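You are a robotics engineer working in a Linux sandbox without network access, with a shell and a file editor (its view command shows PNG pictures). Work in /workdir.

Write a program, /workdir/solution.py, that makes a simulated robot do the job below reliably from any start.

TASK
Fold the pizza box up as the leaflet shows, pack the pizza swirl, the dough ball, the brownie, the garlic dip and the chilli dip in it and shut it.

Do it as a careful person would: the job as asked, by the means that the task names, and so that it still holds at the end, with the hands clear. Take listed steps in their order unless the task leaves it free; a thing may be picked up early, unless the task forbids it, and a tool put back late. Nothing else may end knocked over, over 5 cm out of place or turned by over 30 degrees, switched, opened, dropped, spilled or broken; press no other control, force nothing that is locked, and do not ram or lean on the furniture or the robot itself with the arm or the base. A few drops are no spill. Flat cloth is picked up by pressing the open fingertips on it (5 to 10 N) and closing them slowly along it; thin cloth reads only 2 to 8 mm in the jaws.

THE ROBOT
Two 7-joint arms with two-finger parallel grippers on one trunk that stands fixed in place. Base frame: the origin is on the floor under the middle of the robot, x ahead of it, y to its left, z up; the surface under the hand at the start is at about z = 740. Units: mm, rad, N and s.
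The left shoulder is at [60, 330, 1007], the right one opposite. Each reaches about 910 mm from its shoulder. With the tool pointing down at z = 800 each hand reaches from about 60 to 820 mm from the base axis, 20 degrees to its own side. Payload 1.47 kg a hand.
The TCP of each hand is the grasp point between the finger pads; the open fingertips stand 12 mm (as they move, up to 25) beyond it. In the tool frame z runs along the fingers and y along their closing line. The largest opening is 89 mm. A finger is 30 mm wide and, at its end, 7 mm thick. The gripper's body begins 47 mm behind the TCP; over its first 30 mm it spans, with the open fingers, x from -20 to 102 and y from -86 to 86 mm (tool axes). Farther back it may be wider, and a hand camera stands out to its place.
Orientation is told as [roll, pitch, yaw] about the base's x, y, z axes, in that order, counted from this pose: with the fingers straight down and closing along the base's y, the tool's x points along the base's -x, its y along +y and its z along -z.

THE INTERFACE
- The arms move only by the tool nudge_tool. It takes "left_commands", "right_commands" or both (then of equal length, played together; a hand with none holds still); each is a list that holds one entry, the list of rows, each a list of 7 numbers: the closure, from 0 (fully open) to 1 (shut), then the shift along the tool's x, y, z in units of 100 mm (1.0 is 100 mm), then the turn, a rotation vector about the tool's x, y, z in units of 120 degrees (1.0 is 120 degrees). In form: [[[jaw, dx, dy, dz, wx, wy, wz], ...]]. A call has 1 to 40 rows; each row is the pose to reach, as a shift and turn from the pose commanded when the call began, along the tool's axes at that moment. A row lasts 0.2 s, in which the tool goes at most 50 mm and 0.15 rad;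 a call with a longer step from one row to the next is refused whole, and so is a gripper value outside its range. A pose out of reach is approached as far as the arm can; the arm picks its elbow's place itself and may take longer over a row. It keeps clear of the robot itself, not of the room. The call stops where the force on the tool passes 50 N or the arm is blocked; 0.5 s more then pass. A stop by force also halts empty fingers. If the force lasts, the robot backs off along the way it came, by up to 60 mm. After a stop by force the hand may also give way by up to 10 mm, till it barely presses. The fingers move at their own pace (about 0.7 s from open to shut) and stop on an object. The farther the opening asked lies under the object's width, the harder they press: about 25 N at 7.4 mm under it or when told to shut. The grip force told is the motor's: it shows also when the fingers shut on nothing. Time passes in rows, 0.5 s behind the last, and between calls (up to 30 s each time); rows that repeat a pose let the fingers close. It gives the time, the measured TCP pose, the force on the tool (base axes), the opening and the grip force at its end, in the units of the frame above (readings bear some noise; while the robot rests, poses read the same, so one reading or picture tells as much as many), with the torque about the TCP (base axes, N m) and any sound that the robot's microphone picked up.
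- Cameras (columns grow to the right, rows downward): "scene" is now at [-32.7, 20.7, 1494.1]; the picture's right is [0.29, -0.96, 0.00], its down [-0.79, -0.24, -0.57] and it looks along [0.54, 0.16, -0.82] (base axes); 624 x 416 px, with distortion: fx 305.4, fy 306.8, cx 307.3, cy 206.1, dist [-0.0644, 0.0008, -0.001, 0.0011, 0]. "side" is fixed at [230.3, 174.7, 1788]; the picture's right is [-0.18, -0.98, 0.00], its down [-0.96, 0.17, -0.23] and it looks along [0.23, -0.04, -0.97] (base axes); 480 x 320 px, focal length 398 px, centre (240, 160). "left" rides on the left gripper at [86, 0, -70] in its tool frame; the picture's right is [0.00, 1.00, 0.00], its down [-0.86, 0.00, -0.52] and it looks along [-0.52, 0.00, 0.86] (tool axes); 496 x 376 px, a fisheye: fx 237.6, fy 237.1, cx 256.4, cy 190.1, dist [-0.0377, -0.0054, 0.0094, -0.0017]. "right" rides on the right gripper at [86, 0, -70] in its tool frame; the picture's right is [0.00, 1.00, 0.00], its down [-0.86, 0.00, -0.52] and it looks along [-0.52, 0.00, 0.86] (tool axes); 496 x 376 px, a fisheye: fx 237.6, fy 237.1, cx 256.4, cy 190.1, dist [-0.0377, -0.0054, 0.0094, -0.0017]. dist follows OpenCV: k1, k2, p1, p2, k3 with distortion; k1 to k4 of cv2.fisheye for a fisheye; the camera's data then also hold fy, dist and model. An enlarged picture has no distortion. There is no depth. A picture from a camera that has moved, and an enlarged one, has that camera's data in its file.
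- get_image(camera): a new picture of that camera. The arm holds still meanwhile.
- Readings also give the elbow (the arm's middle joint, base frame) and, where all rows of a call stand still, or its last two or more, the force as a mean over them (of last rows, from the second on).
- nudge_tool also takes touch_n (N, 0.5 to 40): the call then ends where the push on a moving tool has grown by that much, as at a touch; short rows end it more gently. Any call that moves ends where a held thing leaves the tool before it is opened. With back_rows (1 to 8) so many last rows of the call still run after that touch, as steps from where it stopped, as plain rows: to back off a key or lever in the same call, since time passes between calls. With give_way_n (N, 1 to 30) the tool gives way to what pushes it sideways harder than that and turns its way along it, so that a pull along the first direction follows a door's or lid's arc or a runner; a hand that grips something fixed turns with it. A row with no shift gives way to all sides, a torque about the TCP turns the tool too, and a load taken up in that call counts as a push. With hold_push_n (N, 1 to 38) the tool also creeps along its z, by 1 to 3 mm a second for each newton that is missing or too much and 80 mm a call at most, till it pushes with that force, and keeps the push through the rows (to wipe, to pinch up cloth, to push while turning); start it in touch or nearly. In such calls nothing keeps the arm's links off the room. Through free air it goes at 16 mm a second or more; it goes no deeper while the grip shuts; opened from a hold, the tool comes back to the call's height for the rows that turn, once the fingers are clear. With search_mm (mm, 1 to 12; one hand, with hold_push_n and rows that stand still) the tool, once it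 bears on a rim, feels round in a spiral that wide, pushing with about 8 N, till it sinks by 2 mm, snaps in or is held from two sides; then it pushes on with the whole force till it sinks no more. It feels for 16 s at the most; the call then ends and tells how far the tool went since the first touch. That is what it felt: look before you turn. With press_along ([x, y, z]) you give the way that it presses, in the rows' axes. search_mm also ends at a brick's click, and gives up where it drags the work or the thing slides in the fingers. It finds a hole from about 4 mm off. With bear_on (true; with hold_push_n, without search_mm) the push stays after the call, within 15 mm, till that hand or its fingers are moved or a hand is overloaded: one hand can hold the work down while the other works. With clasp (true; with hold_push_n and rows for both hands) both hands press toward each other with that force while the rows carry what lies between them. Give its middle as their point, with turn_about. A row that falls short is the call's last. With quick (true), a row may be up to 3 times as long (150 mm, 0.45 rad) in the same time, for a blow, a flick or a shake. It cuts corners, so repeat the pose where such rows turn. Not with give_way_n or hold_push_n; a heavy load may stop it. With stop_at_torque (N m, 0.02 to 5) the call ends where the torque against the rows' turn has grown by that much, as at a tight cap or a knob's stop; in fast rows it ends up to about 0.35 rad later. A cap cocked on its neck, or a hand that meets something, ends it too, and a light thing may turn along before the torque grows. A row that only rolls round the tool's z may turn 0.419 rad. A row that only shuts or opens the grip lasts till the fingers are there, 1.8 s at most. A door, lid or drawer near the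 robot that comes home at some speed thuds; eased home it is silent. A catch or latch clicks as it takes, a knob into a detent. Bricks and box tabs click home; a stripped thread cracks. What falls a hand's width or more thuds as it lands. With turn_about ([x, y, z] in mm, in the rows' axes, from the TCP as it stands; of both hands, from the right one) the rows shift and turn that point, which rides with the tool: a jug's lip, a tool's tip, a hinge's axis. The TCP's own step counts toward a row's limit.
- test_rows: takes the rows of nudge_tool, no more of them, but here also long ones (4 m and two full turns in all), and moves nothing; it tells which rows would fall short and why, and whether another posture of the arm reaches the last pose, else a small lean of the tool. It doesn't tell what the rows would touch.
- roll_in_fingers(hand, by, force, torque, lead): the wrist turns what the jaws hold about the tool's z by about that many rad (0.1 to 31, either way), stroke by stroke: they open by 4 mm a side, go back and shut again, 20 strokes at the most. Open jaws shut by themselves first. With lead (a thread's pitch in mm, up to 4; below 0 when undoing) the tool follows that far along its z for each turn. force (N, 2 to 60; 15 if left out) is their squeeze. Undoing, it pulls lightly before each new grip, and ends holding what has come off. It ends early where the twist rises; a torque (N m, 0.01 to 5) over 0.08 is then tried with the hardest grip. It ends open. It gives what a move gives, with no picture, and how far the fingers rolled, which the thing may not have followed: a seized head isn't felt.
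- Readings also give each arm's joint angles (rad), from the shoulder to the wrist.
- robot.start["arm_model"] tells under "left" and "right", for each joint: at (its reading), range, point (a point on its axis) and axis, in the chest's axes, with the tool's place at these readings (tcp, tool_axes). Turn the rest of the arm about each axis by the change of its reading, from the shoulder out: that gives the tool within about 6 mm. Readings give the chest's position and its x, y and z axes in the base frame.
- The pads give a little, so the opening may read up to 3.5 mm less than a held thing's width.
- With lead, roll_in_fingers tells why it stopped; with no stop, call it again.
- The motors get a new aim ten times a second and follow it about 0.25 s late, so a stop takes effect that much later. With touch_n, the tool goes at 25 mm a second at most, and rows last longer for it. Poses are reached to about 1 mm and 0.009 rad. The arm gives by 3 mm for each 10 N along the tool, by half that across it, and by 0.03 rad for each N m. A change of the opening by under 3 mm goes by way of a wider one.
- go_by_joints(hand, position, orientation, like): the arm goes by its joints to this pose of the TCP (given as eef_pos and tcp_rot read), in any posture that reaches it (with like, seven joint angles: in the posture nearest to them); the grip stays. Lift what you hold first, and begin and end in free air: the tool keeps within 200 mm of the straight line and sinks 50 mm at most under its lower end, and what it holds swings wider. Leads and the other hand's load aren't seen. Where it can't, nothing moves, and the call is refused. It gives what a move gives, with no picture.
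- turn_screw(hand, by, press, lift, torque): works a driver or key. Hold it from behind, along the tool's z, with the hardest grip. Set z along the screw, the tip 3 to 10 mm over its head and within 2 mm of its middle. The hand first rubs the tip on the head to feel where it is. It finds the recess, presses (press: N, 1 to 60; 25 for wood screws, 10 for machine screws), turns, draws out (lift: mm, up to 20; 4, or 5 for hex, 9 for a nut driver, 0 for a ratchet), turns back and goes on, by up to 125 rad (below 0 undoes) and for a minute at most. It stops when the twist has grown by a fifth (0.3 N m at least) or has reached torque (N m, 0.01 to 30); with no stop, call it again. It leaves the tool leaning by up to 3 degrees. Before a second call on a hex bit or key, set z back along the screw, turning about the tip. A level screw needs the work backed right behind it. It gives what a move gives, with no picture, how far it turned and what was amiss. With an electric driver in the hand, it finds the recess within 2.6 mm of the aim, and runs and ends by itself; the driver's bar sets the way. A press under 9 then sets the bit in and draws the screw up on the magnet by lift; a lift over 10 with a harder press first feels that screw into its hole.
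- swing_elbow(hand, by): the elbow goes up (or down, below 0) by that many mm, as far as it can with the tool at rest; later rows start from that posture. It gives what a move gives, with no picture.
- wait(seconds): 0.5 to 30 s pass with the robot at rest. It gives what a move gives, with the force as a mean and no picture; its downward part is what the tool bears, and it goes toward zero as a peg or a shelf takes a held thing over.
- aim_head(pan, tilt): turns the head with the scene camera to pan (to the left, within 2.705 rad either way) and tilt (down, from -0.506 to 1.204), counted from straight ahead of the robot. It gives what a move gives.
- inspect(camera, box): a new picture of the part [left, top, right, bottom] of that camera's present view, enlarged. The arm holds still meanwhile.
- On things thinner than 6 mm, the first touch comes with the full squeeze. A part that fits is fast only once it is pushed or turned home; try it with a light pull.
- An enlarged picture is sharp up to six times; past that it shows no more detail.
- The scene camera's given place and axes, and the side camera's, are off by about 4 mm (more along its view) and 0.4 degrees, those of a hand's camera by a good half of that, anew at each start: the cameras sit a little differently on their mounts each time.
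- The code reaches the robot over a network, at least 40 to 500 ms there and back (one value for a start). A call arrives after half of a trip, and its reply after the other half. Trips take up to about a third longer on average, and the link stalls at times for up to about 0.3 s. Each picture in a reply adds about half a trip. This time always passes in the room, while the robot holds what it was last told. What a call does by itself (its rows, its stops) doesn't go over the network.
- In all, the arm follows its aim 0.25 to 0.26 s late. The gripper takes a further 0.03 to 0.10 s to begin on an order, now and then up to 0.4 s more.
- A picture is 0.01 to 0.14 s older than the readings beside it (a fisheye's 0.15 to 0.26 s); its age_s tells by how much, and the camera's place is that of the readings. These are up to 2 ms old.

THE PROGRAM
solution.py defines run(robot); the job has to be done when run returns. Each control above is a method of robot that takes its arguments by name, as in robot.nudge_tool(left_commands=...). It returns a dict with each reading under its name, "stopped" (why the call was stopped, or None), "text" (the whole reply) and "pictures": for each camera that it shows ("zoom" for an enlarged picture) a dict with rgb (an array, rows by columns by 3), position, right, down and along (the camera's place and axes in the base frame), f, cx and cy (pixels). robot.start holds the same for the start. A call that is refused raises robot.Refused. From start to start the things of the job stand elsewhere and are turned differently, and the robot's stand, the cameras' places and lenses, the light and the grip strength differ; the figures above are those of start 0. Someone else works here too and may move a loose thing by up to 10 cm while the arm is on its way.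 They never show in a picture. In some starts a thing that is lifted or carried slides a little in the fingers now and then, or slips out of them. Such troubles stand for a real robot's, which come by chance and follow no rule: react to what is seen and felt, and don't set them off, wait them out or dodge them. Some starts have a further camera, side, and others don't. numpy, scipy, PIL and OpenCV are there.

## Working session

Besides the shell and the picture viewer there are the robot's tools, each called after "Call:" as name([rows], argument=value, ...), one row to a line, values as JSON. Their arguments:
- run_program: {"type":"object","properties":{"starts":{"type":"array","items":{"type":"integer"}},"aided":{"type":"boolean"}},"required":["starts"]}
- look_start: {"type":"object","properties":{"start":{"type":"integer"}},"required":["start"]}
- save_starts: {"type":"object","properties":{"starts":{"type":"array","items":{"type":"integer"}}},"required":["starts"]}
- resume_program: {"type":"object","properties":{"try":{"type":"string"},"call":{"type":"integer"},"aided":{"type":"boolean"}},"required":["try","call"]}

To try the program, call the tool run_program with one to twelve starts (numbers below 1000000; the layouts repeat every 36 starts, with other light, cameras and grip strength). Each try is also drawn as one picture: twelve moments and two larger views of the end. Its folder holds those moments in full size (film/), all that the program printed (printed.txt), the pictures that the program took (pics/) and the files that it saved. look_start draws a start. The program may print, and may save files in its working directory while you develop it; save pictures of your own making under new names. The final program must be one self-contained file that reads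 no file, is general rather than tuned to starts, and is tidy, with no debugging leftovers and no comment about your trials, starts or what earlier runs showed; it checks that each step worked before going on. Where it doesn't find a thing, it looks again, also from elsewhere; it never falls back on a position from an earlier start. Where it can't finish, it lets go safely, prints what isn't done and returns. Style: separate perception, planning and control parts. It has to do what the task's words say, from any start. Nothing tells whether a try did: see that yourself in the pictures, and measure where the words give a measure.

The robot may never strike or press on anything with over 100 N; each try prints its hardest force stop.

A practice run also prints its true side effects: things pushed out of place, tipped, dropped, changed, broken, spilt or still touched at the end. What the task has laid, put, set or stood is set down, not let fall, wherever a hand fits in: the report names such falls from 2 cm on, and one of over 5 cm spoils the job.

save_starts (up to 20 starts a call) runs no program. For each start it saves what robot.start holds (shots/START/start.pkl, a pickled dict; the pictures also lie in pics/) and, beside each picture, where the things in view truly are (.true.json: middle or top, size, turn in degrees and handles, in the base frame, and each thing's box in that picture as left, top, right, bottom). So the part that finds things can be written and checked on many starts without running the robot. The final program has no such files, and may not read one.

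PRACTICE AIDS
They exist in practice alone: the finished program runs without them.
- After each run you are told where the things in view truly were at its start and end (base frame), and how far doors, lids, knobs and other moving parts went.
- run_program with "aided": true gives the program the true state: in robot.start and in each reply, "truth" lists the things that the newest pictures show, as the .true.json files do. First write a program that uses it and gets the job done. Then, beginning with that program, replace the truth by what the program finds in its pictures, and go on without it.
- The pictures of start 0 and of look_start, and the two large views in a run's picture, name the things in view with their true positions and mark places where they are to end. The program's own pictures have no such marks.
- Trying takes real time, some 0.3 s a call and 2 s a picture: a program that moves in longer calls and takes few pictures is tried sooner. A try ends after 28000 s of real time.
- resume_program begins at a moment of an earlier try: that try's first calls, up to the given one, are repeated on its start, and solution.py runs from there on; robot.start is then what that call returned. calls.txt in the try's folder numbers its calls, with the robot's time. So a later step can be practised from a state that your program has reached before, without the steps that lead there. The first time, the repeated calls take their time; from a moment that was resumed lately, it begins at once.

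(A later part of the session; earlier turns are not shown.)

```bash
cd /workdir; cat src/p2_plan.py
```

```text
# =============================================================================================
# Planning
# =============================================================================================

def pose(point, yaw, lean=(0, 0), opening=0.0, pad=0.0):
    """A hand's pose in the box frame, as one array that can be interpolated.

    `point` is the middle between the fingertips or, with `pad` at +-1, the end of one finger's pad.
    `lean` is a level vector: the way and the angle by which the back of the hand leans.
    """
    return np.r_[point, yaw, lean[:2], opening, pad].astype(float)


def pad_pose(point, out, yaw, lean, opening):
    """The pad of the finger on the side `out` ends at `point`, and the hand leans that way."""
    return pose(point, yaw, lean * out, opening, np.sign(out @ turn(Z, yaw) @ Y))


def changed(original, point=None, shift=(0, 0, 0), height=None, opening=None):
    new = original.copy()
    new[:3] = (original[:3] if point is None else point) + shift
    new[2] = new[2] if height is None else height
    new[6] = new[6] if opening is None else opening
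    return new


def pose_to_tool(frame, p):
    rot = frame.axes @ turn(vec(-p[5], p[4], 0), 1) @ turn(Z, p[3]) @ TOOL_DOWN
    return frame.to_base(p[:3]) - rot @ vec(0, p[7] * p[6] / 2, finger_reach(p[6])), rot, p[6]


def tool_to_pose(frame, tcp, rot, opening, pad, yaw_near):
    back = -frame.axes.T @ rot[:, 2]
    lean = np.degrees(np.arccos(np.clip(back[2], -1, 1))) * unit(back[:2])
    upright = turn(vec(lean[1], -lean[0], 0), 1) @ frame.axes.T @ rot @ TOOL_DOWN
    point = frame.from_base(tcp + rot @ vec(0, pad * opening / 2, finger_reach(opening)))
    return pose(point, wrap(np.degrees(np.arctan2(upright[1, 0], upright[0, 0])), yaw_near), lean, opening, pad)


# ---- Where the blank has to lie --------------------------------------------------------------

WRIST = 271.0
REACH = 695.0

Needs = namedtuple("Needs", "panels clear on_table wrists")


def line(a, b):
    return np.linspace(vec(*a, 0), vec(*b, 0), int(np.hypot(*np.subtract(a, b)) / 15) + 2)


TRAY_NEEDS = Needs(
    panels=list(PANELS),
    clear=np.r_[line((-45, 245), (55, 245)), line((205, -150), (205, 150))],
    on_table=np.array([(-166, -15, 0), (-166, 15, 0), (-110, -96, 0), (-110, 96, 0)]),
    wrists={"left": [(246, 0), (-163, 93)], "right": [(-132, 0), (-80, -77)]})
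LID_NEEDS = Needs(
    panels=["floor", "lid", "flap", "far wing", "near wing"],
    clear=np.r_[line((-45, -420), (45, -420)), line((190, -300), (190, -220)), line((-170, -300), (-170, -220)),
                line((-92, 125), (92, 125))],
    on_table=np.array([(-154, -275, 0), (-154, -245, 0), (-110, 96, 0)]),
    wrists={"left": [(0, -110)], "right": [(234, -260), (0, -300)]})


def choose_place(room, arms, needs, now):
    """The pose of the blank that best leaves the hands the room and the reach that they need."""
    outline = np.concatenate([PANELS[name].rim[::6] for name in needs.panels])
    spots = table_grid(np.arange(280, 660, 4.0), np.arange(-60, 380, 4.0), 0).reshape(-1, 1, 3)
    best = (np.inf, now)
    for yaw in range(-15, 16, 3):
        def at(points):
            return spots + points @ turn(Z, yaw).T

        def lack(room_left):
            return np.maximum(-room_left, 0).max(1) ** 2

        cost = lack(room.clearance(at(outline)) - 6) + lack(room.clearance(at(needs.clear)))
        cost += 20 * lack(room.inland(at(needs.on_table)))
        for hand, points in needs.wrists.items():
            span = np.linalg.norm((at(np.c_[points, np.zeros(len(points))]) - arms[hand].shoulder)[..., :2], axis=-1)
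            cost += 4 * lack(REACH - span) + 0.1 * lack(span - 290)
        x, y = spots[:, 0, 0], spots[:, 0, 1]
        cost += 0.002 * ((x - 440) ** 2 + (y - 110) ** 2) + 0.4 * yaw ** 2
        i = np.argmin(cost)
        if cost[i] < best[0]:
            best = (cost[i], Frame(x[i], y[i], yaw))
    return best[1]


def drag_holds(room, frame, goal):
    """Where two fingertips press on the blank to slide it: on the floor, and on a borne part of the lid."""
    spots = np.mgrid[-60:61:20, -280:-199:20, CARD:CARD + 1].reshape(3, -1).T
    free = np.min([[room.inland(f.to_base(spots)) - 30, room.clearance(f.to_base(spots)) - 50] for f in (frame, goal)], (0, 1))
    spot = spots[np.argmax(np.minimum(free, 0) - 0.01 * np.hypot(spots[:, 0], spots[:, 1] + 240))]
    return {"left": pose((0, 10, CARD), -180, (0, 15)), "right": pose(spot, -180, (0, -8))}


def drag_path(press, frame, goal):
    """The poses of a fingertip that stays on its spot of the blank while the blank goes to the goal."""
    path = []
    for share in np.linspace(0, 1, 9)[1:]:
        swing = share * wrap(goal.yaw - frame.yaw)
        stage = Frame(frame.x + share * (goal.x - frame.x), frame.y + share * (goal.y - frame.y), frame.yaw + swing)
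        path.append(pose(frame.from_base(stage.to_base(press[:3])), press[3] + swing, turn(Z, swing)[:2, :2] @ press[4:6]))
    return path


# ---- Folding a panel that lies flat ----------------------------------------------------------

FOLD_OPENING = 40.0


class Crease:
    """How one hand folds a panel: the card springs back by about a third, so it is bent well past its place."""

    def __init__(self, name, hand, yaw, over=0, least=0, depth=10, hinge=None, length=None, lean=20):
        panel = PANELS[name]
        self.name, self.hand, self.yaw, self.over, self.least = name, hand, yaw, over, least
        self.depth, self.lean, self.out = depth, lean, panel.out
        self.hinge = panel.hinge * (1, 1, 0) if hinge is None else vec(*hinge, 0)
        self.length = length or panel.length

    def along(self, angle):
        return self.out * cos(angle) + Z * sin(angle)

    def pad_at(self, point, lean=None):
        return pad_pose(point, self.out, self.yaw, self.lean if lean is None else lean, FOLD_OPENING)

    def beside(self, gap, height, lean=None):
        return self.pad_at(self.hinge + self.out * (self.length + gap) + height * Z, lean)

    def behind(self, angle):
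        """The pad behind the panel when that stands at this angle."""
        contact = max(angle, 90 - self.lean)
        edge = self.hinge + CARD / 2 * Z + self.length * self.along(angle)
        return self.pad_at(edge - self.depth * self.along(contact) + CARD / 2 * self.along(contact - 90))

    def sweep(self, start, end):
        return [self.behind(a) for a in np.linspace(start, end, int(abs(end - start) / 9) + 2)]


FAR_SIDE = Crease("far side", "left", -90, over=156, least=80, depth=12)
NEAR_SIDE = Crease("near side", "right", -90, over=156, least=80, depth=12)
INNER_WALL = Crease("inner wall", "left", -180, hinge=(0, 151), length=55.7)
BACK_WALL = Crease("back wall", "right", -180, over=100, depth=20, length=281, lean=45)
NEAR_WING = Crease("near wing", "right", -270, over=164, least=86)
FAR_WING = Crease("far wing", "right", -270, over=164, least=86)
FLAP = Crease("flap", "right", -180, over=100, least=30)

RIGHT_HOLDS_FLOOR = pose((-48, 0, CARD), 0, (-18, 0))
LEFT_HOLDS_FLOOR = pose((45, 0, CARD), -180, (18, 0))
RIGHT_HOLDS_TRAY = pose((-10, -30, CARD), 0, (-15, -10))
LEFT_HOLDS_TRAY = pose((0, 10, CARD), -180, (0, 20))
LEFT_HOLDS_LID = pose((0, -245, CARD), -180, (0, 30))


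def ear_path(hand, side, end):
    """Shut fingers sweep an ear of a standing side wall far in: the way down to it, in, and out again."""
    own_side = side == (1 if hand == "left" else -1)

    def behind(angle, gap=0.0, height=14):
        along, normal = vec(-side * sin(angle), end * cos(angle), 0), vec(side * cos(angle), end * sin(angle), 0)
        point = vec(92 * side, 93.3 * end, height) + 35 * along + normal * (gap + 1.5 + np.abs(normal) @ (15, 11, 0))
        return pose(point, -180 if hand == "left" else 0, (10 * side * own_side * min(1, angle / 90), 8 * end))

    return ([behind(0, 24, 85), behind(0, 24)],
            [behind(a) for a in range(0, 156, 5)],
            [behind(a) for a in range(155, 69, -10)] + [behind(70, 25), behind(70, 25, 85)])


# ---- The double front wall -------------------------------------------------------------------

def upright(angle):
    return Y * cos(angle) + Z * sin(angle)


def on_inner_wall(front, top, inner, distance):
    """A point of the inner wall's outer face, at these angles of the three creases."""
    total = front + top + inner
    return (PANELS["front wall"].hinge + 53 * upright(front) + 6.8 * upright(front + top)
            + distance * upright(total) + CARD / 2 * upright(total - 90))


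def front_pose(point, opening, lean):
    return pad_pose(point, Y, -180, lean, opening)


def front_raise_path():
    """One pad goes under the lifted inner wall and creases the front wall upright."""
    under = [front_pose((0, 214, 7), 40, 20), front_pose((0, 196, 7), 40, 20)]
    up = [front_pose(on_inner_wall(a, 12, 22, 28), 40, 35 - a / 7) for a in range(10, 91, 10)]
    away = [front_pose(on_inner_wall(a, 12, 22, 28), 40, 22) for a in range(90, 39, -10)]
    return under, up, away + [front_pose((0, 190, 70), 46, 25), front_pose((5, 215, 58), 46, 48)]


def front_roll_path():
    """The outer pad stays on the front wall while the inner fingertip rolls the inner wall over the ears."""
    def stage(front, top, inner, distance, lean, opening=None):
        tip = on_inner_wall(front, top, inner, distance) + 10 * X
        opening = opening or (97.5 - tip[1]) / cos(lean)
        return front_pose(tip + opening * upright(-lean), opening, lean)

    return ([stage(a, 13, 10, 31, lean, 46) for a, lean in ((50, 48), (60, 55), (75, 55), (85, 55))],
            [stage(90, *s) for s in ((28, 17, 31, 55), (40, 19, 32, 46), (50, 20, 33, 38), (62, 21, 34, 30),
                                     (73, 22, 35, 22), (83, 25, 36, 14), (88, 32, 37, 8), (88, 47, 38, 3),
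                                     (88, 62, 39, 0), (88, 75, 40, 0))] + [front_pose((10, 98.5, 18), 11, 0)])


def seat_pose(tilt, height, opening):
    """The jaws round the double wall, tilted so that the palm's edge can press on the wall's top."""
    return pose((10 + 0.4 * tilt, 93.3, height), -180, (-tilt, 0), opening)


# ---- Packing ---------------------------------------------------------------------------------

SLOTS = {"brownie": (0, 32), "pizza swirl": (33, -35), "dough ball": (-33, -35),
         "garlic dip": (-52, 32), "chilli dip": (52, 32)}
CARRY_HEIGHT = 82.0

Grasp = namedtuple("Grasp", "yaw lean width")


def reaching_lean(point, shoulder):
    """The least lean toward the shoulder with which the hand reaches a base-frame point."""
    away = (point - shoulder)[:2]
    return -unit(away) * np.degrees(np.arcsin(np.clip((np.linalg.norm(away) - REACH) / WRIST, 0, 0.7)))


def choose_grasp(name, sighting, shoulder, obstacles):
    """A grasp from above, in base axes, whose fingers keep clear of these (point, radius) obstacles."""
    food, away = FOODS[name], sighting.point - shoulder
    natural = np.degrees(np.arctan2(away[1], away[0])) - 180
    lean = reaching_lean(sighting.point, shoulder)
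    options = [(natural + a, food.length) for a in range(-80, 81, 10)]
    if name == "brownie":
        options = [(natural + wrap(2 * (sighting.yaw + a - natural)) / 2, w) for a, w in ((90, food.length), (0, food.width))]

    def cost(option):
        closing = turn(Z, option[0]) @ Y
        fingers = [sighting.point + s * (option[1] / 2 + 16) * closing + t * np.cross(Z, closing)
                   for s in (-1, 1) for t in (-12, 12)]
        gap = min([np.linalg.norm((f - p)[:2]) - r for f in fingers for p, r in obstacles] + [20])
        return -10 * gap + abs(option[0] - natural) * (0.2 + np.linalg.norm(lean) / 4)

    yaw, width = min(options, key=cost)
    across = (turn(Z, yaw) @ X)[:2]
    return Grasp(yaw, across * (lean @ lean) / (lean @ across) if lean.any() else lean, width)


# ---- Shutting --------------------------------------------------------------------------------

BACK_HINGE = PANELS["back wall"].hinge
LID_HINGE = BACK_HINGE + 53 * Z


def shut_fingers_on(point, normal, lean):
    """The right hand's shut fingers, leaning back, against a panel's face at `point`."""
    back, side = upright(90 + lean), upright(lean)
    stand_off = max(abs(half * side @ normal) - k * back @ normal for k, half in ((0, 6.5), (8.5, 13)))
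    return pad_pose(point + normal * (CARD / 2 + stand_off), -Y, -180, lean, 0)


def under_lid(angle, lean=60):
    return shut_fingers_on(BACK_HINGE + 222 * upright(180 - angle), upright(270 - angle), lean)


def on_lid(slope, distance, opening, lean):
    """The right hand's upper finger on the lid; as it opens, the lower finger gets behind the back wall."""
    point, normal = LID_HINGE + distance * upright(slope), upright(slope + 90)
    if opening == 0:
        return shut_fingers_on(point, normal, lean)
    point = point + normal * (CARD / 2 + 7 * max(0, sin(slope - lean))) - opening * upright(lean)
    return pad_pose(point, -Y, -180, lean, opening)


def on_flap(slope, angle, distance, lean):
    """The left hand's lower pad on the flap."""
    point = LID_HINGE + 183.3 * upright(slope) + distance * upright(slope - angle)
    return front_pose(point + CARD / 2 * upright(slope - angle + 90), 30, lean)


LID_LOWERING = [on_lid(*s) for s in ((78, 162, 0, 60), (65, 150, 0, 55), (55, 140, 0, 48), (47, 128, 20, 42),
                                     (40, 105, 60, 34), (33, 82, 85, 28), (25, 71, 83, 37))]
LID_FOLLOWING = [on_lid(18, 60, 77, 40), on_lid(11, 50, 70, 43)]
FLAP_TUCKING = [on_flap(*s) for s in ((25, 70, 23, 50), (23, 90, 23, 50), (21, 110, 23, 55), (18, 124, 23, 60),
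                                      (14, 125, 21, 60), (11, 123, 20, 60))]
```

```bash
cd /workdir; cat src/p3_ctl.py
```

```text
# =============================================================================================
# Control
# =============================================================================================

class Slipped(Trouble):
    """What the hand carried has left the fingers."""


class Hands:
    """Moves the arms through poses given in the box frame, and does the moves that go by feel."""

    def __init__(self, robot, arms, eyes):
        self.robot, self.arms, self.eyes = robot, arms, eyes
        self.reading = robot.start
        self.aim = {hand: (*tool_pose(self.reading, hand), self.opening(hand)) for hand in HANDS}
        self.pressing, self.carrying, self.clicks = set(), False, 0

    # ---- Readings ----

    def opening(self, hand):
        return float(np.clip(self.reading[f"{hand}_width"], 0, FULL_OPENING))

    def force(self, hand, mean=False):
        force = (mean and self.reading.get(f"{hand}_mean force")) or self.reading[f"{hand}_contact_force"]
        return vec(*force) @ self.eyes.frame.axes

    def give(self, hand):
        axes = self.eyes.frame.axes
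        return axes.T @ self.arms[hand].give(self.reading[f"{hand}_joint angles"]) @ axes

    def as_pose(self, hand, tool, pad):
        joints, arm, frame = self.reading[f"{hand}_joint angles"], self.arms[hand], self.eyes.frame
        axes, points, _ = arm.chain(joints)
        away = points[5] - arm.shoulder
        twist = -joints[6] * np.sign(axes[6] @ tool[1][:, 2])
        return tool_to_pose(frame, *tool, pad, np.degrees(np.arctan2(away[1], away[0]) + twist) - 180 - frame.yaw)

    def aimed(self, hand, pad=0.0):
        return self.as_pose(hand, self.aim[hand], pad)

    def measured(self, hand, pad=0.0):
        return self.as_pose(hand, (*tool_pose(self.reading, hand), self.opening(hand)), pad)

    # ---- Plain moves ----

    def rows(self, paths, step):
        """Cuts the hands' paths, played together, into rows of (tcp, rotation, opening)."""
        frame = self.eyes.frame
        last = {hand: self.aimed(hand, path[0][7]) for hand, path in paths.items()}
        rows = []
        for i in range(max(map(len, paths.values()))):
            goal = {hand: path[min(i, len(path) - 1)] for hand, path in paths.items()}
            changes = [goal[hand] - last[hand] for hand in paths]
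            count = int(np.ceil(max(max(np.linalg.norm(d[:3]) / step, abs(d[6]) / max(step, 8),
                                        (abs(d[3]) + np.hypot(*d[4:6])) / 7.5, 0.1) for d in changes)))
            rows += [{hand: pose_to_tool(frame, last[hand] + (goal[hand] - last[hand]) * k / count) for hand in paths}
                     for k in range(1, count + 1)]
            last = goal
        return rows

    def send(self, rows, **options):
        commands = {}
        for hand in rows[0]:
            tcp, rot, _ = self.aim[hand]
            commands[f"{hand}_commands"] = [[
                [float(np.clip(1 - opening / FULL_OPENING, 0, 1)), *((p - tcp) @ rot / 100).tolist(),
                 *(Rotation.from_matrix(rot.T @ r).as_rotvec() / np.radians(120)).tolist()]
                for p, r, opening in (row[hand] for row in rows)]]
        self.reading = self.robot.nudge_tool(**commands, **options)
        self.clicks += sum(text.count("click") for text in self.reading["text"].split("\n") if text.startswith("heard"))
        self.aim.update(rows[-1])
        return self.reading["stopped"]

    def take_aim(self, hand, loaded=False):
        """Sets the hand's aim from its reading, where the robot has changed it or the two have drifted apart."""
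        tcp, rot = tool_pose(self.reading, hand)
        if loaded:
            tcp = tcp - self.eyes.frame.axes @ self.give(hand) @ self.force(hand)
        self.aim[hand] = (tcp, rot, self.aim[hand][2])

    def move(self, step=40.0, rest=0, touch=None, **paths):
        """Plays paths (left=[poses], right=[poses]) at `step` mm a row, then `rest` still rows.

        With `touch` (N) the move ends where the hand meets something; the result tells whether it did.
        """
        rows = self.rows(paths, step)
        rows += rows[-1:] * rest
        while rows:
            count = next((i for i, row in enumerate(rows) if i == 40 or any(
                np.trace(self.aim[h][1].T @ row[h][1]) < -0.7 for h in paths)), len(rows))
            stopped = self.send(rows[:count], **({"touch_n": touch} if touch else {}))
            if stopped:
                row = re.search(r"row (\d+)", stopped)
                count = min(int(row.group(1)), count) if row else count
                self.aim.update(rows[count - 1])
                touched = "as much as was asked" in stopped
                for hand in paths:
                    self.take_aim(hand, loaded=touched)
                if touched:
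                    return True
                if "left the tool" not in stopped:
                    raise Trouble(stopped)
                if self.carrying:
                    raise Slipped(stopped)
                if count < len(rows):
                    self.move(step=step, **{h: [self.as_pose(h, rows[count - 1][h], 0)] for h in paths})
            else:
                self.check_arrival(paths)
            rows = rows[count:]
        return False

    def check_arrival(self, hands):
        for hand in hands:
            tcp, rot = tool_pose(self.reading, hand)
            miss, load = np.linalg.norm(tcp - self.aim[hand][0]), np.linalg.norm(self.force(hand))
            short = re.search(f"{hand} hand out of reach.*", self.reading["text"])
            if short and miss > 4 + load:
                raise Trouble(short.group(0))
            if load < 1.6 and (miss > 1.5 or Rotation.from_matrix(rot.T @ self.aim[hand][1]).magnitude() > 0.015):
                self.take_aim(hand)

    def wait(self, seconds):
        self.reading = self.robot.wait(seconds=seconds)

    def travel(self, height=90.0, **goals):
        """Goes up to a safe height, across, and down to the goals."""
        paths = {}
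        for hand, goal in goals.items():
            start = self.aimed(hand, goal[7])
            paths[hand] = [changed(start, height=max(start[2], height)), changed(goal, height=max(goal[2], height)), goal]
        self.move(**paths)

    # ---- Moves by feel ----

    def push(self, hand, path, direction, force, rest, **options):
        """Plays a path while the tool creeps along `direction` so as to keep pushing with `force`."""
        rows = self.rows({hand: path}, 20)
        along = self.eyes.frame.axes @ direction @ self.aim[hand][1]
        stopped = self.send(rows + rows[-1:] * rest, hold_push_n=float(force), press_along=along.tolist(), **options)
        self.take_aim(hand, loaded=not stopped)
        if stopped and "left the tool" not in stopped:
            raise Trouble(stopped)

    def touch_down(self, hand, spot):
        self.move(**{hand: [changed(spot, shift=8 * Z)]})
        if not self.move(step=2, touch=3, **{hand: [changed(spot, shift=-7 * Z)]}):
            raise Trouble("the fingertips found nothing to press on")

    def hold_down(self, hand, spot, force):
        """Presses the card on the table with shut fingertips and leaves the push on."""
        self.touch_down(hand, spot)
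        self.pressing.add(hand)
        creep = -unit(self.give(hand) @ Z)
        self.push(hand, [self.aimed(hand)], creep, -force * creep[2], 13, bear_on=True)

    def let_go(self, *hands):
        """Takes the push off along the way that the arm has yielded, so that the card stays put."""
        hands = [hand for hand in hands if hand in self.pressing]
        if hands:
            self.pressing -= set(hands)
            for hand in hands:
                self.take_aim(hand, loaded=True)
            spots = {hand: self.measured(hand) for hand in hands}
            self.move(step=6, **{h: [changed(p, opening=0), changed(p, shift=9 * Z, opening=0)] for h, p in spots.items()})

    def drag(self, holds, goal, force=13):
        """Slides the blank to `goal` under two fingertips."""
        frame, paths = self.eyes.frame, {}
        self.travel(**{hand: changed(spot, shift=25 * Z) for hand, spot in holds.items()})
        for hand, spot in holds.items():
            self.touch_down(hand, spot)
            self.pressing.add(hand)
        for hand, spot in holds.items():
            path = drag_path(spot, frame, goal)
            push = self.give(hand) @ (force * Z)
            pull = self.give(hand) @ (0.3 * force * unit(path[-1][:3] - spot[:3]))
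            paths[hand] = [changed(spot, shift=-push)] * 2 + [changed(p, shift=pull - push) for p in path]
        self.move(step=8, rest=1, **paths)
        self.let_go(*holds)

    def lift_edge(self, crease, angles, force=13):
        """Lifts a panel off the table by friction: a pad presses on its cut edge and follows its arc.

        Tells whether the edge stayed on the pad.
        """
        hand, out, length = crease.hand, crease.out, crease.length
        self.travel(**{hand: crease.beside(8, 9, 6)})
        start = crease.beside(6, 0.7, 6)
        self.move(step=3, rest=2, **{hand: [changed(start, shift=-self.give(hand) @ (3 * Z))]})
        creep = unit(np.minimum(-self.give(hand) @ out, vec(np.inf, np.inf, 0)))
        self.push(hand, [self.aimed(hand, start[7])], creep, -creep @ (force * out + 0.45 * force * Z), 11)
        edge = self.measured(hand, start[7])[:3]
        if self.force(hand) @ out < 0.4 * force or abs((edge - crease.hinge) @ out - length) > 8:
            return False
        for angle in angles:
            point, now = self.edge_angle(crease, edge)
            load = force * crease.along(angle) - min(250, 14 * angle) / length * crease.along(angle + 90)
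            self.take_aim(hand)
            spring = self.give(hand) @ (self.force(hand) - load)
            path = [changed(start, point + length * (crease.along(now + (angle - now) * s) - crease.along(now)) + spring * s)
                    for s in (0.25, 0.5, 0.75, 1)]
            self.push(hand, path, -crease.along((angle + now) / 2), force, 2)
            if self.force(hand) @ crease.along(angle) < 0.3 * force:
                return False
        self.lifted_from = edge
        return True

    def edge_angle(self, crease, flat_edge):
        point = self.measured(crease.hand, crease.beside(0, 0)[7])[:3]
        arm = point - flat_edge + crease.length * crease.out
        return point, np.degrees(np.arctan2(arm[2], arm @ crease.out))

    def release_edge(self, crease):
        """Lets a lifted panel spring back part of the way, and leaves it."""
        point, now = self.edge_angle(crease, self.lifted_from)
        path = [crease.pad_at(point + crease.length * (crease.along(now - 20 * s) - crease.along(now))
                              - (1 - s) * self.give(crease.hand) @ self.force(crease.hand), 6) for s in (0.25, 0.5, 0.75, 1)]
        self.move(**{crease.hand: path + [changed(path[-1], shift=15 * crease.out)]})

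    def bend_over(self, crease, angle, seconds):
        """Gets a pad under a lifted panel, bends it to `angle` and keeps it there. Gives its resistance."""
        hand, end = crease.hand, crease.behind(angle)
        self.move(step=8, **{hand: [crease.beside(9, 5)]})
        self.move(step=8, rest=2, **{hand: [crease.beside(-4, 5)] + crease.sweep(30, angle)})
        for _ in range(round(seconds / 1.7)):
            miss = (end - self.measured(hand, end[7]))[:3] * (np.linalg.norm(self.force(hand)) < 18)
            miss *= 0.8 * min(1, 6 / max(np.linalg.norm(miss), 0.1))
            self.move(rest=5, **{hand: [changed(self.aimed(hand, end[7]), shift=miss)]})
        resistance = self.force(hand, mean=True) @ crease.along(angle - 90)
        clear = crease.hinge + 35 * crease.out
        self.move(step=15, **{hand: crease.sweep(angle, 70) + [crease.pad_at(clear + 45 * Z), crease.pad_at(clear + 90 * Z, 12)]})
        return resistance
```

```bash
cd /workdir; cat src/p4_job.py
```

```text
# =============================================================================================
# The job
# =============================================================================================

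class Job:
    """The steps in the leaflet's order, each checked before the next begins."""

    def __init__(self, robot):
        self.robot = robot
        self.arms = {hand: ArmModel(robot.start, hand) for hand in HANDS}
        self.eyes = Eyes(robot, self.arms)
        self.hands = Hands(robot, self.arms, self.eyes)
        self.packed = []

    def steps(self):
        return [("find the blank", self.survey),
                ("slide the blank to where the tray can be folded", lambda: self.slide_box(TRAY_NEEDS)),
                ("fold up the side walls", self.fold_sides),
                ("fold in the ears", self.fold_ears),
                ("fold up the front wall and lock its tabs", self.fold_front),
                ("slide the box to where the lid can be folded", lambda: self.slide_box(LID_NEEDS)),
                ("fold up the back wall", self.fold_back),
                ("fold in the lid's wings and flap", self.fold_lid),
                ("pack the food", self.pack),
                ("shut the lid", self.shut)]

    # ---- Looking ----

    def in_box_frame(self, point, yaw, lean=(0, 0), opening=0.0):
        """A pose given in base axes."""
        frame = self.eyes.frame
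        return pose(frame.from_base(point), yaw - frame.yaw, vec(*lean, 0) @ frame.axes, opening)

    def survey(self):
        """Finds the blank, then views it with each hand from two opposite sides to calibrate the cameras."""
        eyes = self.eyes
        views = eyes.find_blank()
        for pan in (0.3, -0.3, 0.9):
            if views is None:
                self.robot.aim_head(pan=pan, tilt=0.95)
                views = eyes.find_blank()
        if views is None:
            raise Trouble("no flat pizza box is in sight")
        x, y = np.clip(eyes.frame.x - 30, 380, 520), np.clip(eyes.frame.y, 50, 220)
        for yaw in (-90, -180, -270):
            self.hands.move(rest=1, **{hand: [self.in_box_frame((x, y + dy, TABLE_Z + 210), yaw, opening=FULL_OPENING)]
                                       for hand, dy in (("left", 190), ("right", -230))})
            views += [eyes.view(camera) for camera in (HANDS + ("scene",))]
        if not eyes.calibrate(views + eyes.box_views(())):
            raise Trouble("the pictures of the blank do not agree")

    def look(self):
        """Measures where the box is; if that fails, looks again with the free hands raised."""
        views = self.eyes.locate()
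        if views is None:
            free = [hand for hand in HANDS if hand not in self.hands.pressing]
            self.hands.move(rest=1, **{hand: [changed(self.hands.aimed(hand), height=190)] for hand in free})
            views = self.eyes.locate()
        if views is None:
            raise Trouble("the box is not where it can be seen")
        return views

    def park(self, hand):
        """Puts a hand where it is out of the other's way and its camera sees the box."""
        self.hands.let_go(hand)
        spot = (-20, 250, 150) if hand == "left" else (-20, -300, 200)
        self.hands.travel(110, **{hand: pose(spot, -180, opening=self.hands.aim[hand][2])})

    # ---- Folding ----

    def slide_box(self, needs):
        eyes = self.eyes
        goal = choose_place(eyes.room, self.arms, needs, eyes.frame)
        for attempt in range(3):
            self.look()
            if eyes.frame.gap(goal) < 8 + 4 * attempt:
                return
            self.hands.drag(drag_holds(eyes.room, eyes.frame, goal), goal)
            eyes.frame = goal
            self.hands.move(**{hand: [changed(self.hands.aimed(hand), height=100)] for hand in HANDS})
        self.look()
        if eyes.frame.gap(goal) > 40:
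            raise Trouble("the blank does not slide")

    def hold(self, hand, spot, force):
        self.hands.travel(**{hand: changed(spot, shift=40 * Z)})
        self.hands.hold_down(hand, spot, force)

    def lift(self, crease, angles=(8, 20, 34, 48), force=13):
        """Gets a flat panel's edge off the table, pressing harder each time that it slips."""
        for factor in (1, 1.15, 1.3):
            self.look()
            if self.hands.lift_edge(crease, angles, force * factor):
                return
            now = self.hands.measured(crease.hand, crease.beside(0, 0)[7])
            self.hands.move(step=8, **{crease.hand: [changed(now, shift=6 * Z, opening=FOLD_OPENING),
                                                     crease.beside(10, max(now[2] + 10, 40), 6), crease.beside(10, 90, 6)]})
        raise Trouble(f"the {crease.name} does not come off the table")

    def fold(self, crease, seconds):
        """Lifts a panel, bends it over and looks whether it stays up far enough."""
        self.lift(crease)
        self.hands.release_edge(crease)
        for extra in (0, 5, 8):
            resistance = self.hands.bend_over(crease, crease.over + extra, seconds)
            self.eyes.mark({crease.name: 0.66 * crease.over - 10})
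            least, _ = self.eyes.angle_range(self.look(), crease.name)
            print('   fold', crease.name, round(resistance, 1), least, _)
            if resistance > 1:
                return
            self.hands.move(**{crease.hand: [crease.beside(10, 90), crease.beside(10, 20)]})
        raise Trouble(f"the {crease.name} does not stay up")

    def fold_sides(self):
        hands = self.hands
        hands.travel(left=FAR_SIDE.beside(8, 100, 6))
        self.hold("right", RIGHT_HOLDS_FLOOR, 32)
        self.fold(FAR_SIDE, 10)
        hands.let_go("right")
        hands.travel(right=NEAR_SIDE.beside(8, 90, 6))
        self.hold("left", LEFT_HOLDS_FLOOR, 32)
        self.fold(NEAR_SIDE, 10)

    def fold_ear(self, hand, name):
        down, inward, out = ear_path(hand, 1 if "far" in name else -1, 1 if "front" in name else -1)
        self.hands.travel(85, **{hand: down[0]})
        self.hands.move(step=25, **{hand: down[1:]})
        self.hands.move(step=8, rest=2, **{hand: inward})
        self.hands.wait(5)
        resistance = np.linalg.norm(self.hands.force(hand, mean=True))
        self.hands.move(step=15, **{hand: out})
        self.eyes.mark({name: 88})
        print('   ear', name, round(resistance, 1), self.eyes.angle_range(self.look(), name))

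    def fold_ears(self):
        hands = self.hands
        self.fold_ear("right", "near back ear")
        hands.let_go("left")
        hands.travel(left=pose((135, -40, 90), -180))
        self.hold("right", RIGHT_HOLDS_TRAY, 34)
        self.look()
        for name in ("far back ear", "far front ear", "near front ear"):
            self.fold_ear("left", name)

    def fold_front(self):
        hands, eyes = self.hands, self.eyes
        self.lift(INNER_WALL, (8, 20, 34, 46, 57))
        hands.release_edge(INNER_WALL)
        under, up, away = front_raise_path()
        hands.move(step=8, left=under)
        hands.move(step=8, rest=2, left=up)
        hands.move(step=12, left=away)
        eyes.mark({"front wall": 42, "wall top": 10, "inner wall": 14})
        print('   front', eyes.angle_range(self.look(), "front wall"))
        catch, roll = front_roll_path()
        hands.move(step=8, rest=1, left=catch)
        hands.move(step=4, rest=3, left=roll)
        hands.move(step=10, left=[seat_pose(tilt, 19 + 0.2 * tilt, 11) for tilt in (12, 24, 36, 45)])
        hands.move(step=3, left=[seat_pose(45, 23, 11)])
        hands.move(rest=3, left=[seat_pose(45, 23, 6.5)])
        clicks = hands.clicks
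        for height in range(20, -5, -3):
            hands.move(step=2, rest=1, left=[seat_pose(45, height, 6.5)])
            print('   seat', height, hands.measured('left')[[0,1,2,6]].round(1), hands.force('left').round(1), hands.clicks)
            if hands.clicks >= clicks + 2 or hands.force("left")[2] > 38:
                break
        hands.move(step=15, rest=1, left=[seat_pose(45, 30, 30), seat_pose(45, 34, 60)])
        hands.move(step=20, left=[pose((0, 100, 90), -180, (-20, 0), 60), pose((0, 190, 130), -180, (0, 0), 60)])
        eyes.mark({"front wall": 90, "wall top": 86, "inner wall": 94, "far side": 89, "near side": 89,
                   "far front ear": 90, "near front ear": 90}, firm=True)
        print('   front', eyes.angle_range(self.look(), "front wall"))
        if hands.clicks == clicks:
            raise Trouble("the tabs did not click into their slots")
        self.park("right")

    def fold_back(self):
        hands, eyes, crease = self.hands, self.eyes, BACK_WALL
        hands.travel(right=crease.beside(8, 90, 6))
        self.hold("left", LEFT_HOLDS_TRAY, 24)
        self.lift(crease, (1.2, 3, 5.5, 8), 6)
        point, now = hands.edge_angle(crease, hands.lifted_from)
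        edge = crease.hinge + (np.linalg.norm(point - crease.hinge) - 2) * crease.along(12)
        hands.move(step=5, right=[crease.pad_at(edge), crease.behind(16)])
        hands.move(step=16, rest=10, right=crease.sweep(20, crease.over))
        eyes.mark({"back wall": 95})
        print('   back', eyes.angle_range(self.look(), "back wall"))
        hands.move(step=20, right=crease.sweep(crease.over, 22) + [changed(crease.behind(22), shift=-45 * Y)])
        eyes.mark({"back wall": 30})
        print('   back', eyes.angle_range(self.look(), "back wall"))

    def lid_arc(self, angles):
        return [changed(LEFT_HOLDS_LID, BACK_HINGE + 148.5 * upright(180 - a) + 2 * upright(90 - a)) for a in angles]

    def fold_lid(self):
        hands, eyes = self.hands, self.eyes
        hands.let_go("left")
        hands.move(right=[changed(hands.aimed("right"), shift=-40 * Y, height=190)])
        hands.travel(125, left=self.lid_arc([55])[0])
        hands.move(step=8, left=self.lid_arc(range(45, 4, -8)))
        hands.hold_down("left", LEFT_HOLDS_LID, 36)
        tray = eyes.firm
        eyes.angles["back wall"], eyes.firm = 0, ["lid", "flap", "far wing", "near wing"]
        self.fold(FAR_WING, 5)
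        self.fold(FLAP, 2)
        self.fold(NEAR_WING, 5)
        hands.travel(right=pose((0, -430, 170), -180, (0, -20)))
        hands.let_go("left")
        hands.move(step=6, left=self.lid_arc(range(8, 50, 8)))
        self.park("left")
        eyes.angles["back wall"], eyes.firm = 20, tray
        print('   back', eyes.angle_range(self.look(), "back wall"))

    # ---- Packing ----

    def spot_food(self, name):
        """Finds a food on the table and measures it from close above with the left hand's camera."""
        eyes, hands, shoulder = self.eyes, self.hands, self.arms["left"].shoulder
        sighting = self.sightings.get(name)
        for lookout in ((430, 420), (600, 430), (450, 200), (450, 420)):
            if sighting:
                away = unit((sighting.point - shoulder) * (1, 1, 0))
                point = (sighting.point - 55 * away) * (1, 1, 0) + (TABLE_Z + 110) * Z
                yaw = np.degrees(np.arctan2(away[1], away[0])) - 180
                hands.travel(left=self.in_box_frame(point, yaw, reaching_lean(point, shoulder), 70))
                hands.move(rest=1, left=[hands.aimed("left")])
                close = find_food([eyes.view("left")], eyes.tints, name, sighting.point, 40)
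                if close:
                    self.sightings[name] = close
                    return close
            hands.travel(left=self.in_box_frame((*lookout, TABLE_Z + 190), -180, opening=FULL_OPENING))
            hands.move(rest=1, left=[hands.aimed("left")])
            sighting = find_food([eyes.view("left"), eyes.view("scene")], eyes.tints, name, vec(520, 380), 400)
        raise Trouble(f"the {name} is not to be seen")

    def pick(self, name):
        """Takes hold of a food. Gives the grasp and how high the fingertips are over its underside, or None."""
        hands = self.hands
        sighting = self.spot_food(name)
        others = [(s.point, FOODS[n].length / 2) for n, s in self.sightings.items() if n != name]
        grasp = choose_grasp(name, sighting, self.arms["left"].shoulder, others)
        down = self.in_box_frame(sighting.point, grasp.yaw, grasp.lean, grasp.width + 20)
        hands.travel(70, left=changed(down, height=46))
        touched = hands.move(step=4, touch=2.5, left=[changed(down, height=-2)])
        ground = hands.measured("left")[2]
        print('   pick', name, sighting.point.round(1), round(sighting.score,2), sighting.yaw, grasp, touched, round(ground, 1))
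        if ground > BOARD + 9:
            return None
        grip = changed(down, height=ground + 6)
        hands.move(left=[grip])
        for squeeze in (3.5, 9):
            hands.move(step=5, rest=3, left=[changed(grip, opening=grasp.width - squeeze)])
            print('     grip', hands.opening('left'), hands.reading["left_finger_force"], hands.force('left').round(1))
            if hands.reading["left_finger_force"] > 5:
                return grasp
        hands.move(left=[grip])
        return None

    def pack_one(self, name):
        hands = self.hands
        grasp = self.pick(name)
        if grasp is None:
            return False
        grip = hands.aimed("left")
        lean = turn(Z, -180 - grasp.yaw)[:2, :2] @ grasp.lean
        hands.carrying = True
        try:
            hands.move(step=10, left=[changed(grip, shift=15 * Z)])
            hands.move(step=25, left=[changed(grip, height=CARRY_HEIGHT)])
            self.look()
            slot = pose((*SLOTS[name], CARRY_HEIGHT), -180, lean, grip[6])
            hands.move(step=25, left=[slot])
            hands.move(step=12, left=[changed(slot, height=26)])
            touched = hands.move(step=2, touch=2, left=[changed(slot, height=1)])
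        except Slipped:
            return False
        finally:
            hands.carrying = False
        down = hands.measured("left")
        print('     place', touched, down[:3].round(1), hands.force('left').round(1))
        hands.move(step=3, rest=2, left=[changed(slot, height=down[2] + 0.5, opening=down[6] + 8)])
        hands.move(step=15, left=[changed(hands.aimed("left"), height=CARRY_HEIGHT)])
        return True

    def pack(self):
        eyes = self.eyes
        views = [eyes.view("left"), eyes.view("scene")]
        self.sightings = {n: s for n in FOODS if (s := find_food(views, eyes.tints, n, vec(520, 450), 330))}
        for name in FOODS:
            if not any(self.pack_one(name) for _ in range(4)):
                raise Trouble(f"the {name} could not be put in the box")
            self.sightings.pop(name)
            self.packed.append(name)
        self.hands.travel(left=pose((-55, 0, 130), -180, opening=FULL_OPENING))
        views = self.look()
        for name in FOODS:
            s = find_food(views[1:2], eyes.tints, name, eyes.frame.origin, 95, CARD)
            print('   in box', name, s and (eyes.frame.from_base(s.point).round(), round(s.score, 2)))

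    # ---- Shutting ----

    def shut(self):
        hands, eyes = self.hands, self.eyes
        hands.travel(left=pose((0, 135, 90), -180, (0, 45)))
        least, most = eyes.angle_range(self.look(), "back wall", 80)
        print('   lid', least, most)
        hands.move(step=15, left=[pose((0, 115, 38), -180, (0, 60)), pose((0, 102.5, 38), -180, (0, 60))])
        start = max(least - 4, 8)
        entry = under_lid(start, min(60, 15 + 2 * start))
        hands.travel(170, right=changed(entry, shift=-45 * Y + 10 * Z))
        hands.move(step=15, right=[entry] + [under_lid(a, min(60, 15 + 2 * a)) for a in np.linspace(start + 8, 90, 9)])
        hands.move(step=10, rest=1, right=LID_LOWERING)
        hands.move(step=15, left=[pose((0, 125, 38), -180, (0, 60)), pose((0, 150, 125), -180, (0, 50), 30)])
        hands.move(step=15, left=[changed(on_flap(25, 62, 23, 50), shift=(0, 12, 12))])
        hands.move(step=4, rest=1, left=FLAP_TUCKING)
        print('   tuck', hands.force('left').round(1), hands.force('right').round(1))
        hands.move(step=6, right=LID_FOLLOWING)
        hands.move(step=8, left=[front_pose((0, 105, 78), 34, 55), front_pose((0, 115, 110), 34, 40)])
        press = pose((0, 66, 100), -180, (0, 20))
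        hands.move(step=12, left=[press])
        touched = hands.move(step=4, touch=6, rest=2, left=[changed(press, height=57)])
        print('   press', touched, hands.measured('left')[:3].round(1), hands.force('left').round(1))
        hands.move(step=15, right=[pad_pose((0, -115, 35), -Y, -180, 43, 85), pad_pose((0, -220, 160), -Y, -180, 20, 85)])
        hands.move(step=20, left=[changed(press, height=110), pose((0, 210, 150), -180, opening=FULL_OPENING)])
        eyes.mark({"back wall": 89, "lid": 91, "flap": 88, "far wing": 95, "near wing": 95})
        views = self.look()
        print('   shut', eyes.angle_range(views, "lid", 100), eyes.angle_range(views, "flap", 100))

    def withdraw(self):
        self.hands.let_go(*HANDS)


def run(robot):
    job = Job(robot)
    steps = job.steps()
    for i, (name, step) in enumerate(steps):
        try:
            step()
        except (Trouble, robot.Refused) as trouble:
            print(f"Could not {name}: {trouble}")
            print("Not done: " + "; ".join(name for name, _ in steps[i:]))
            job.withdraw()
            return
    print("The box is folded, packed and shut.")
```

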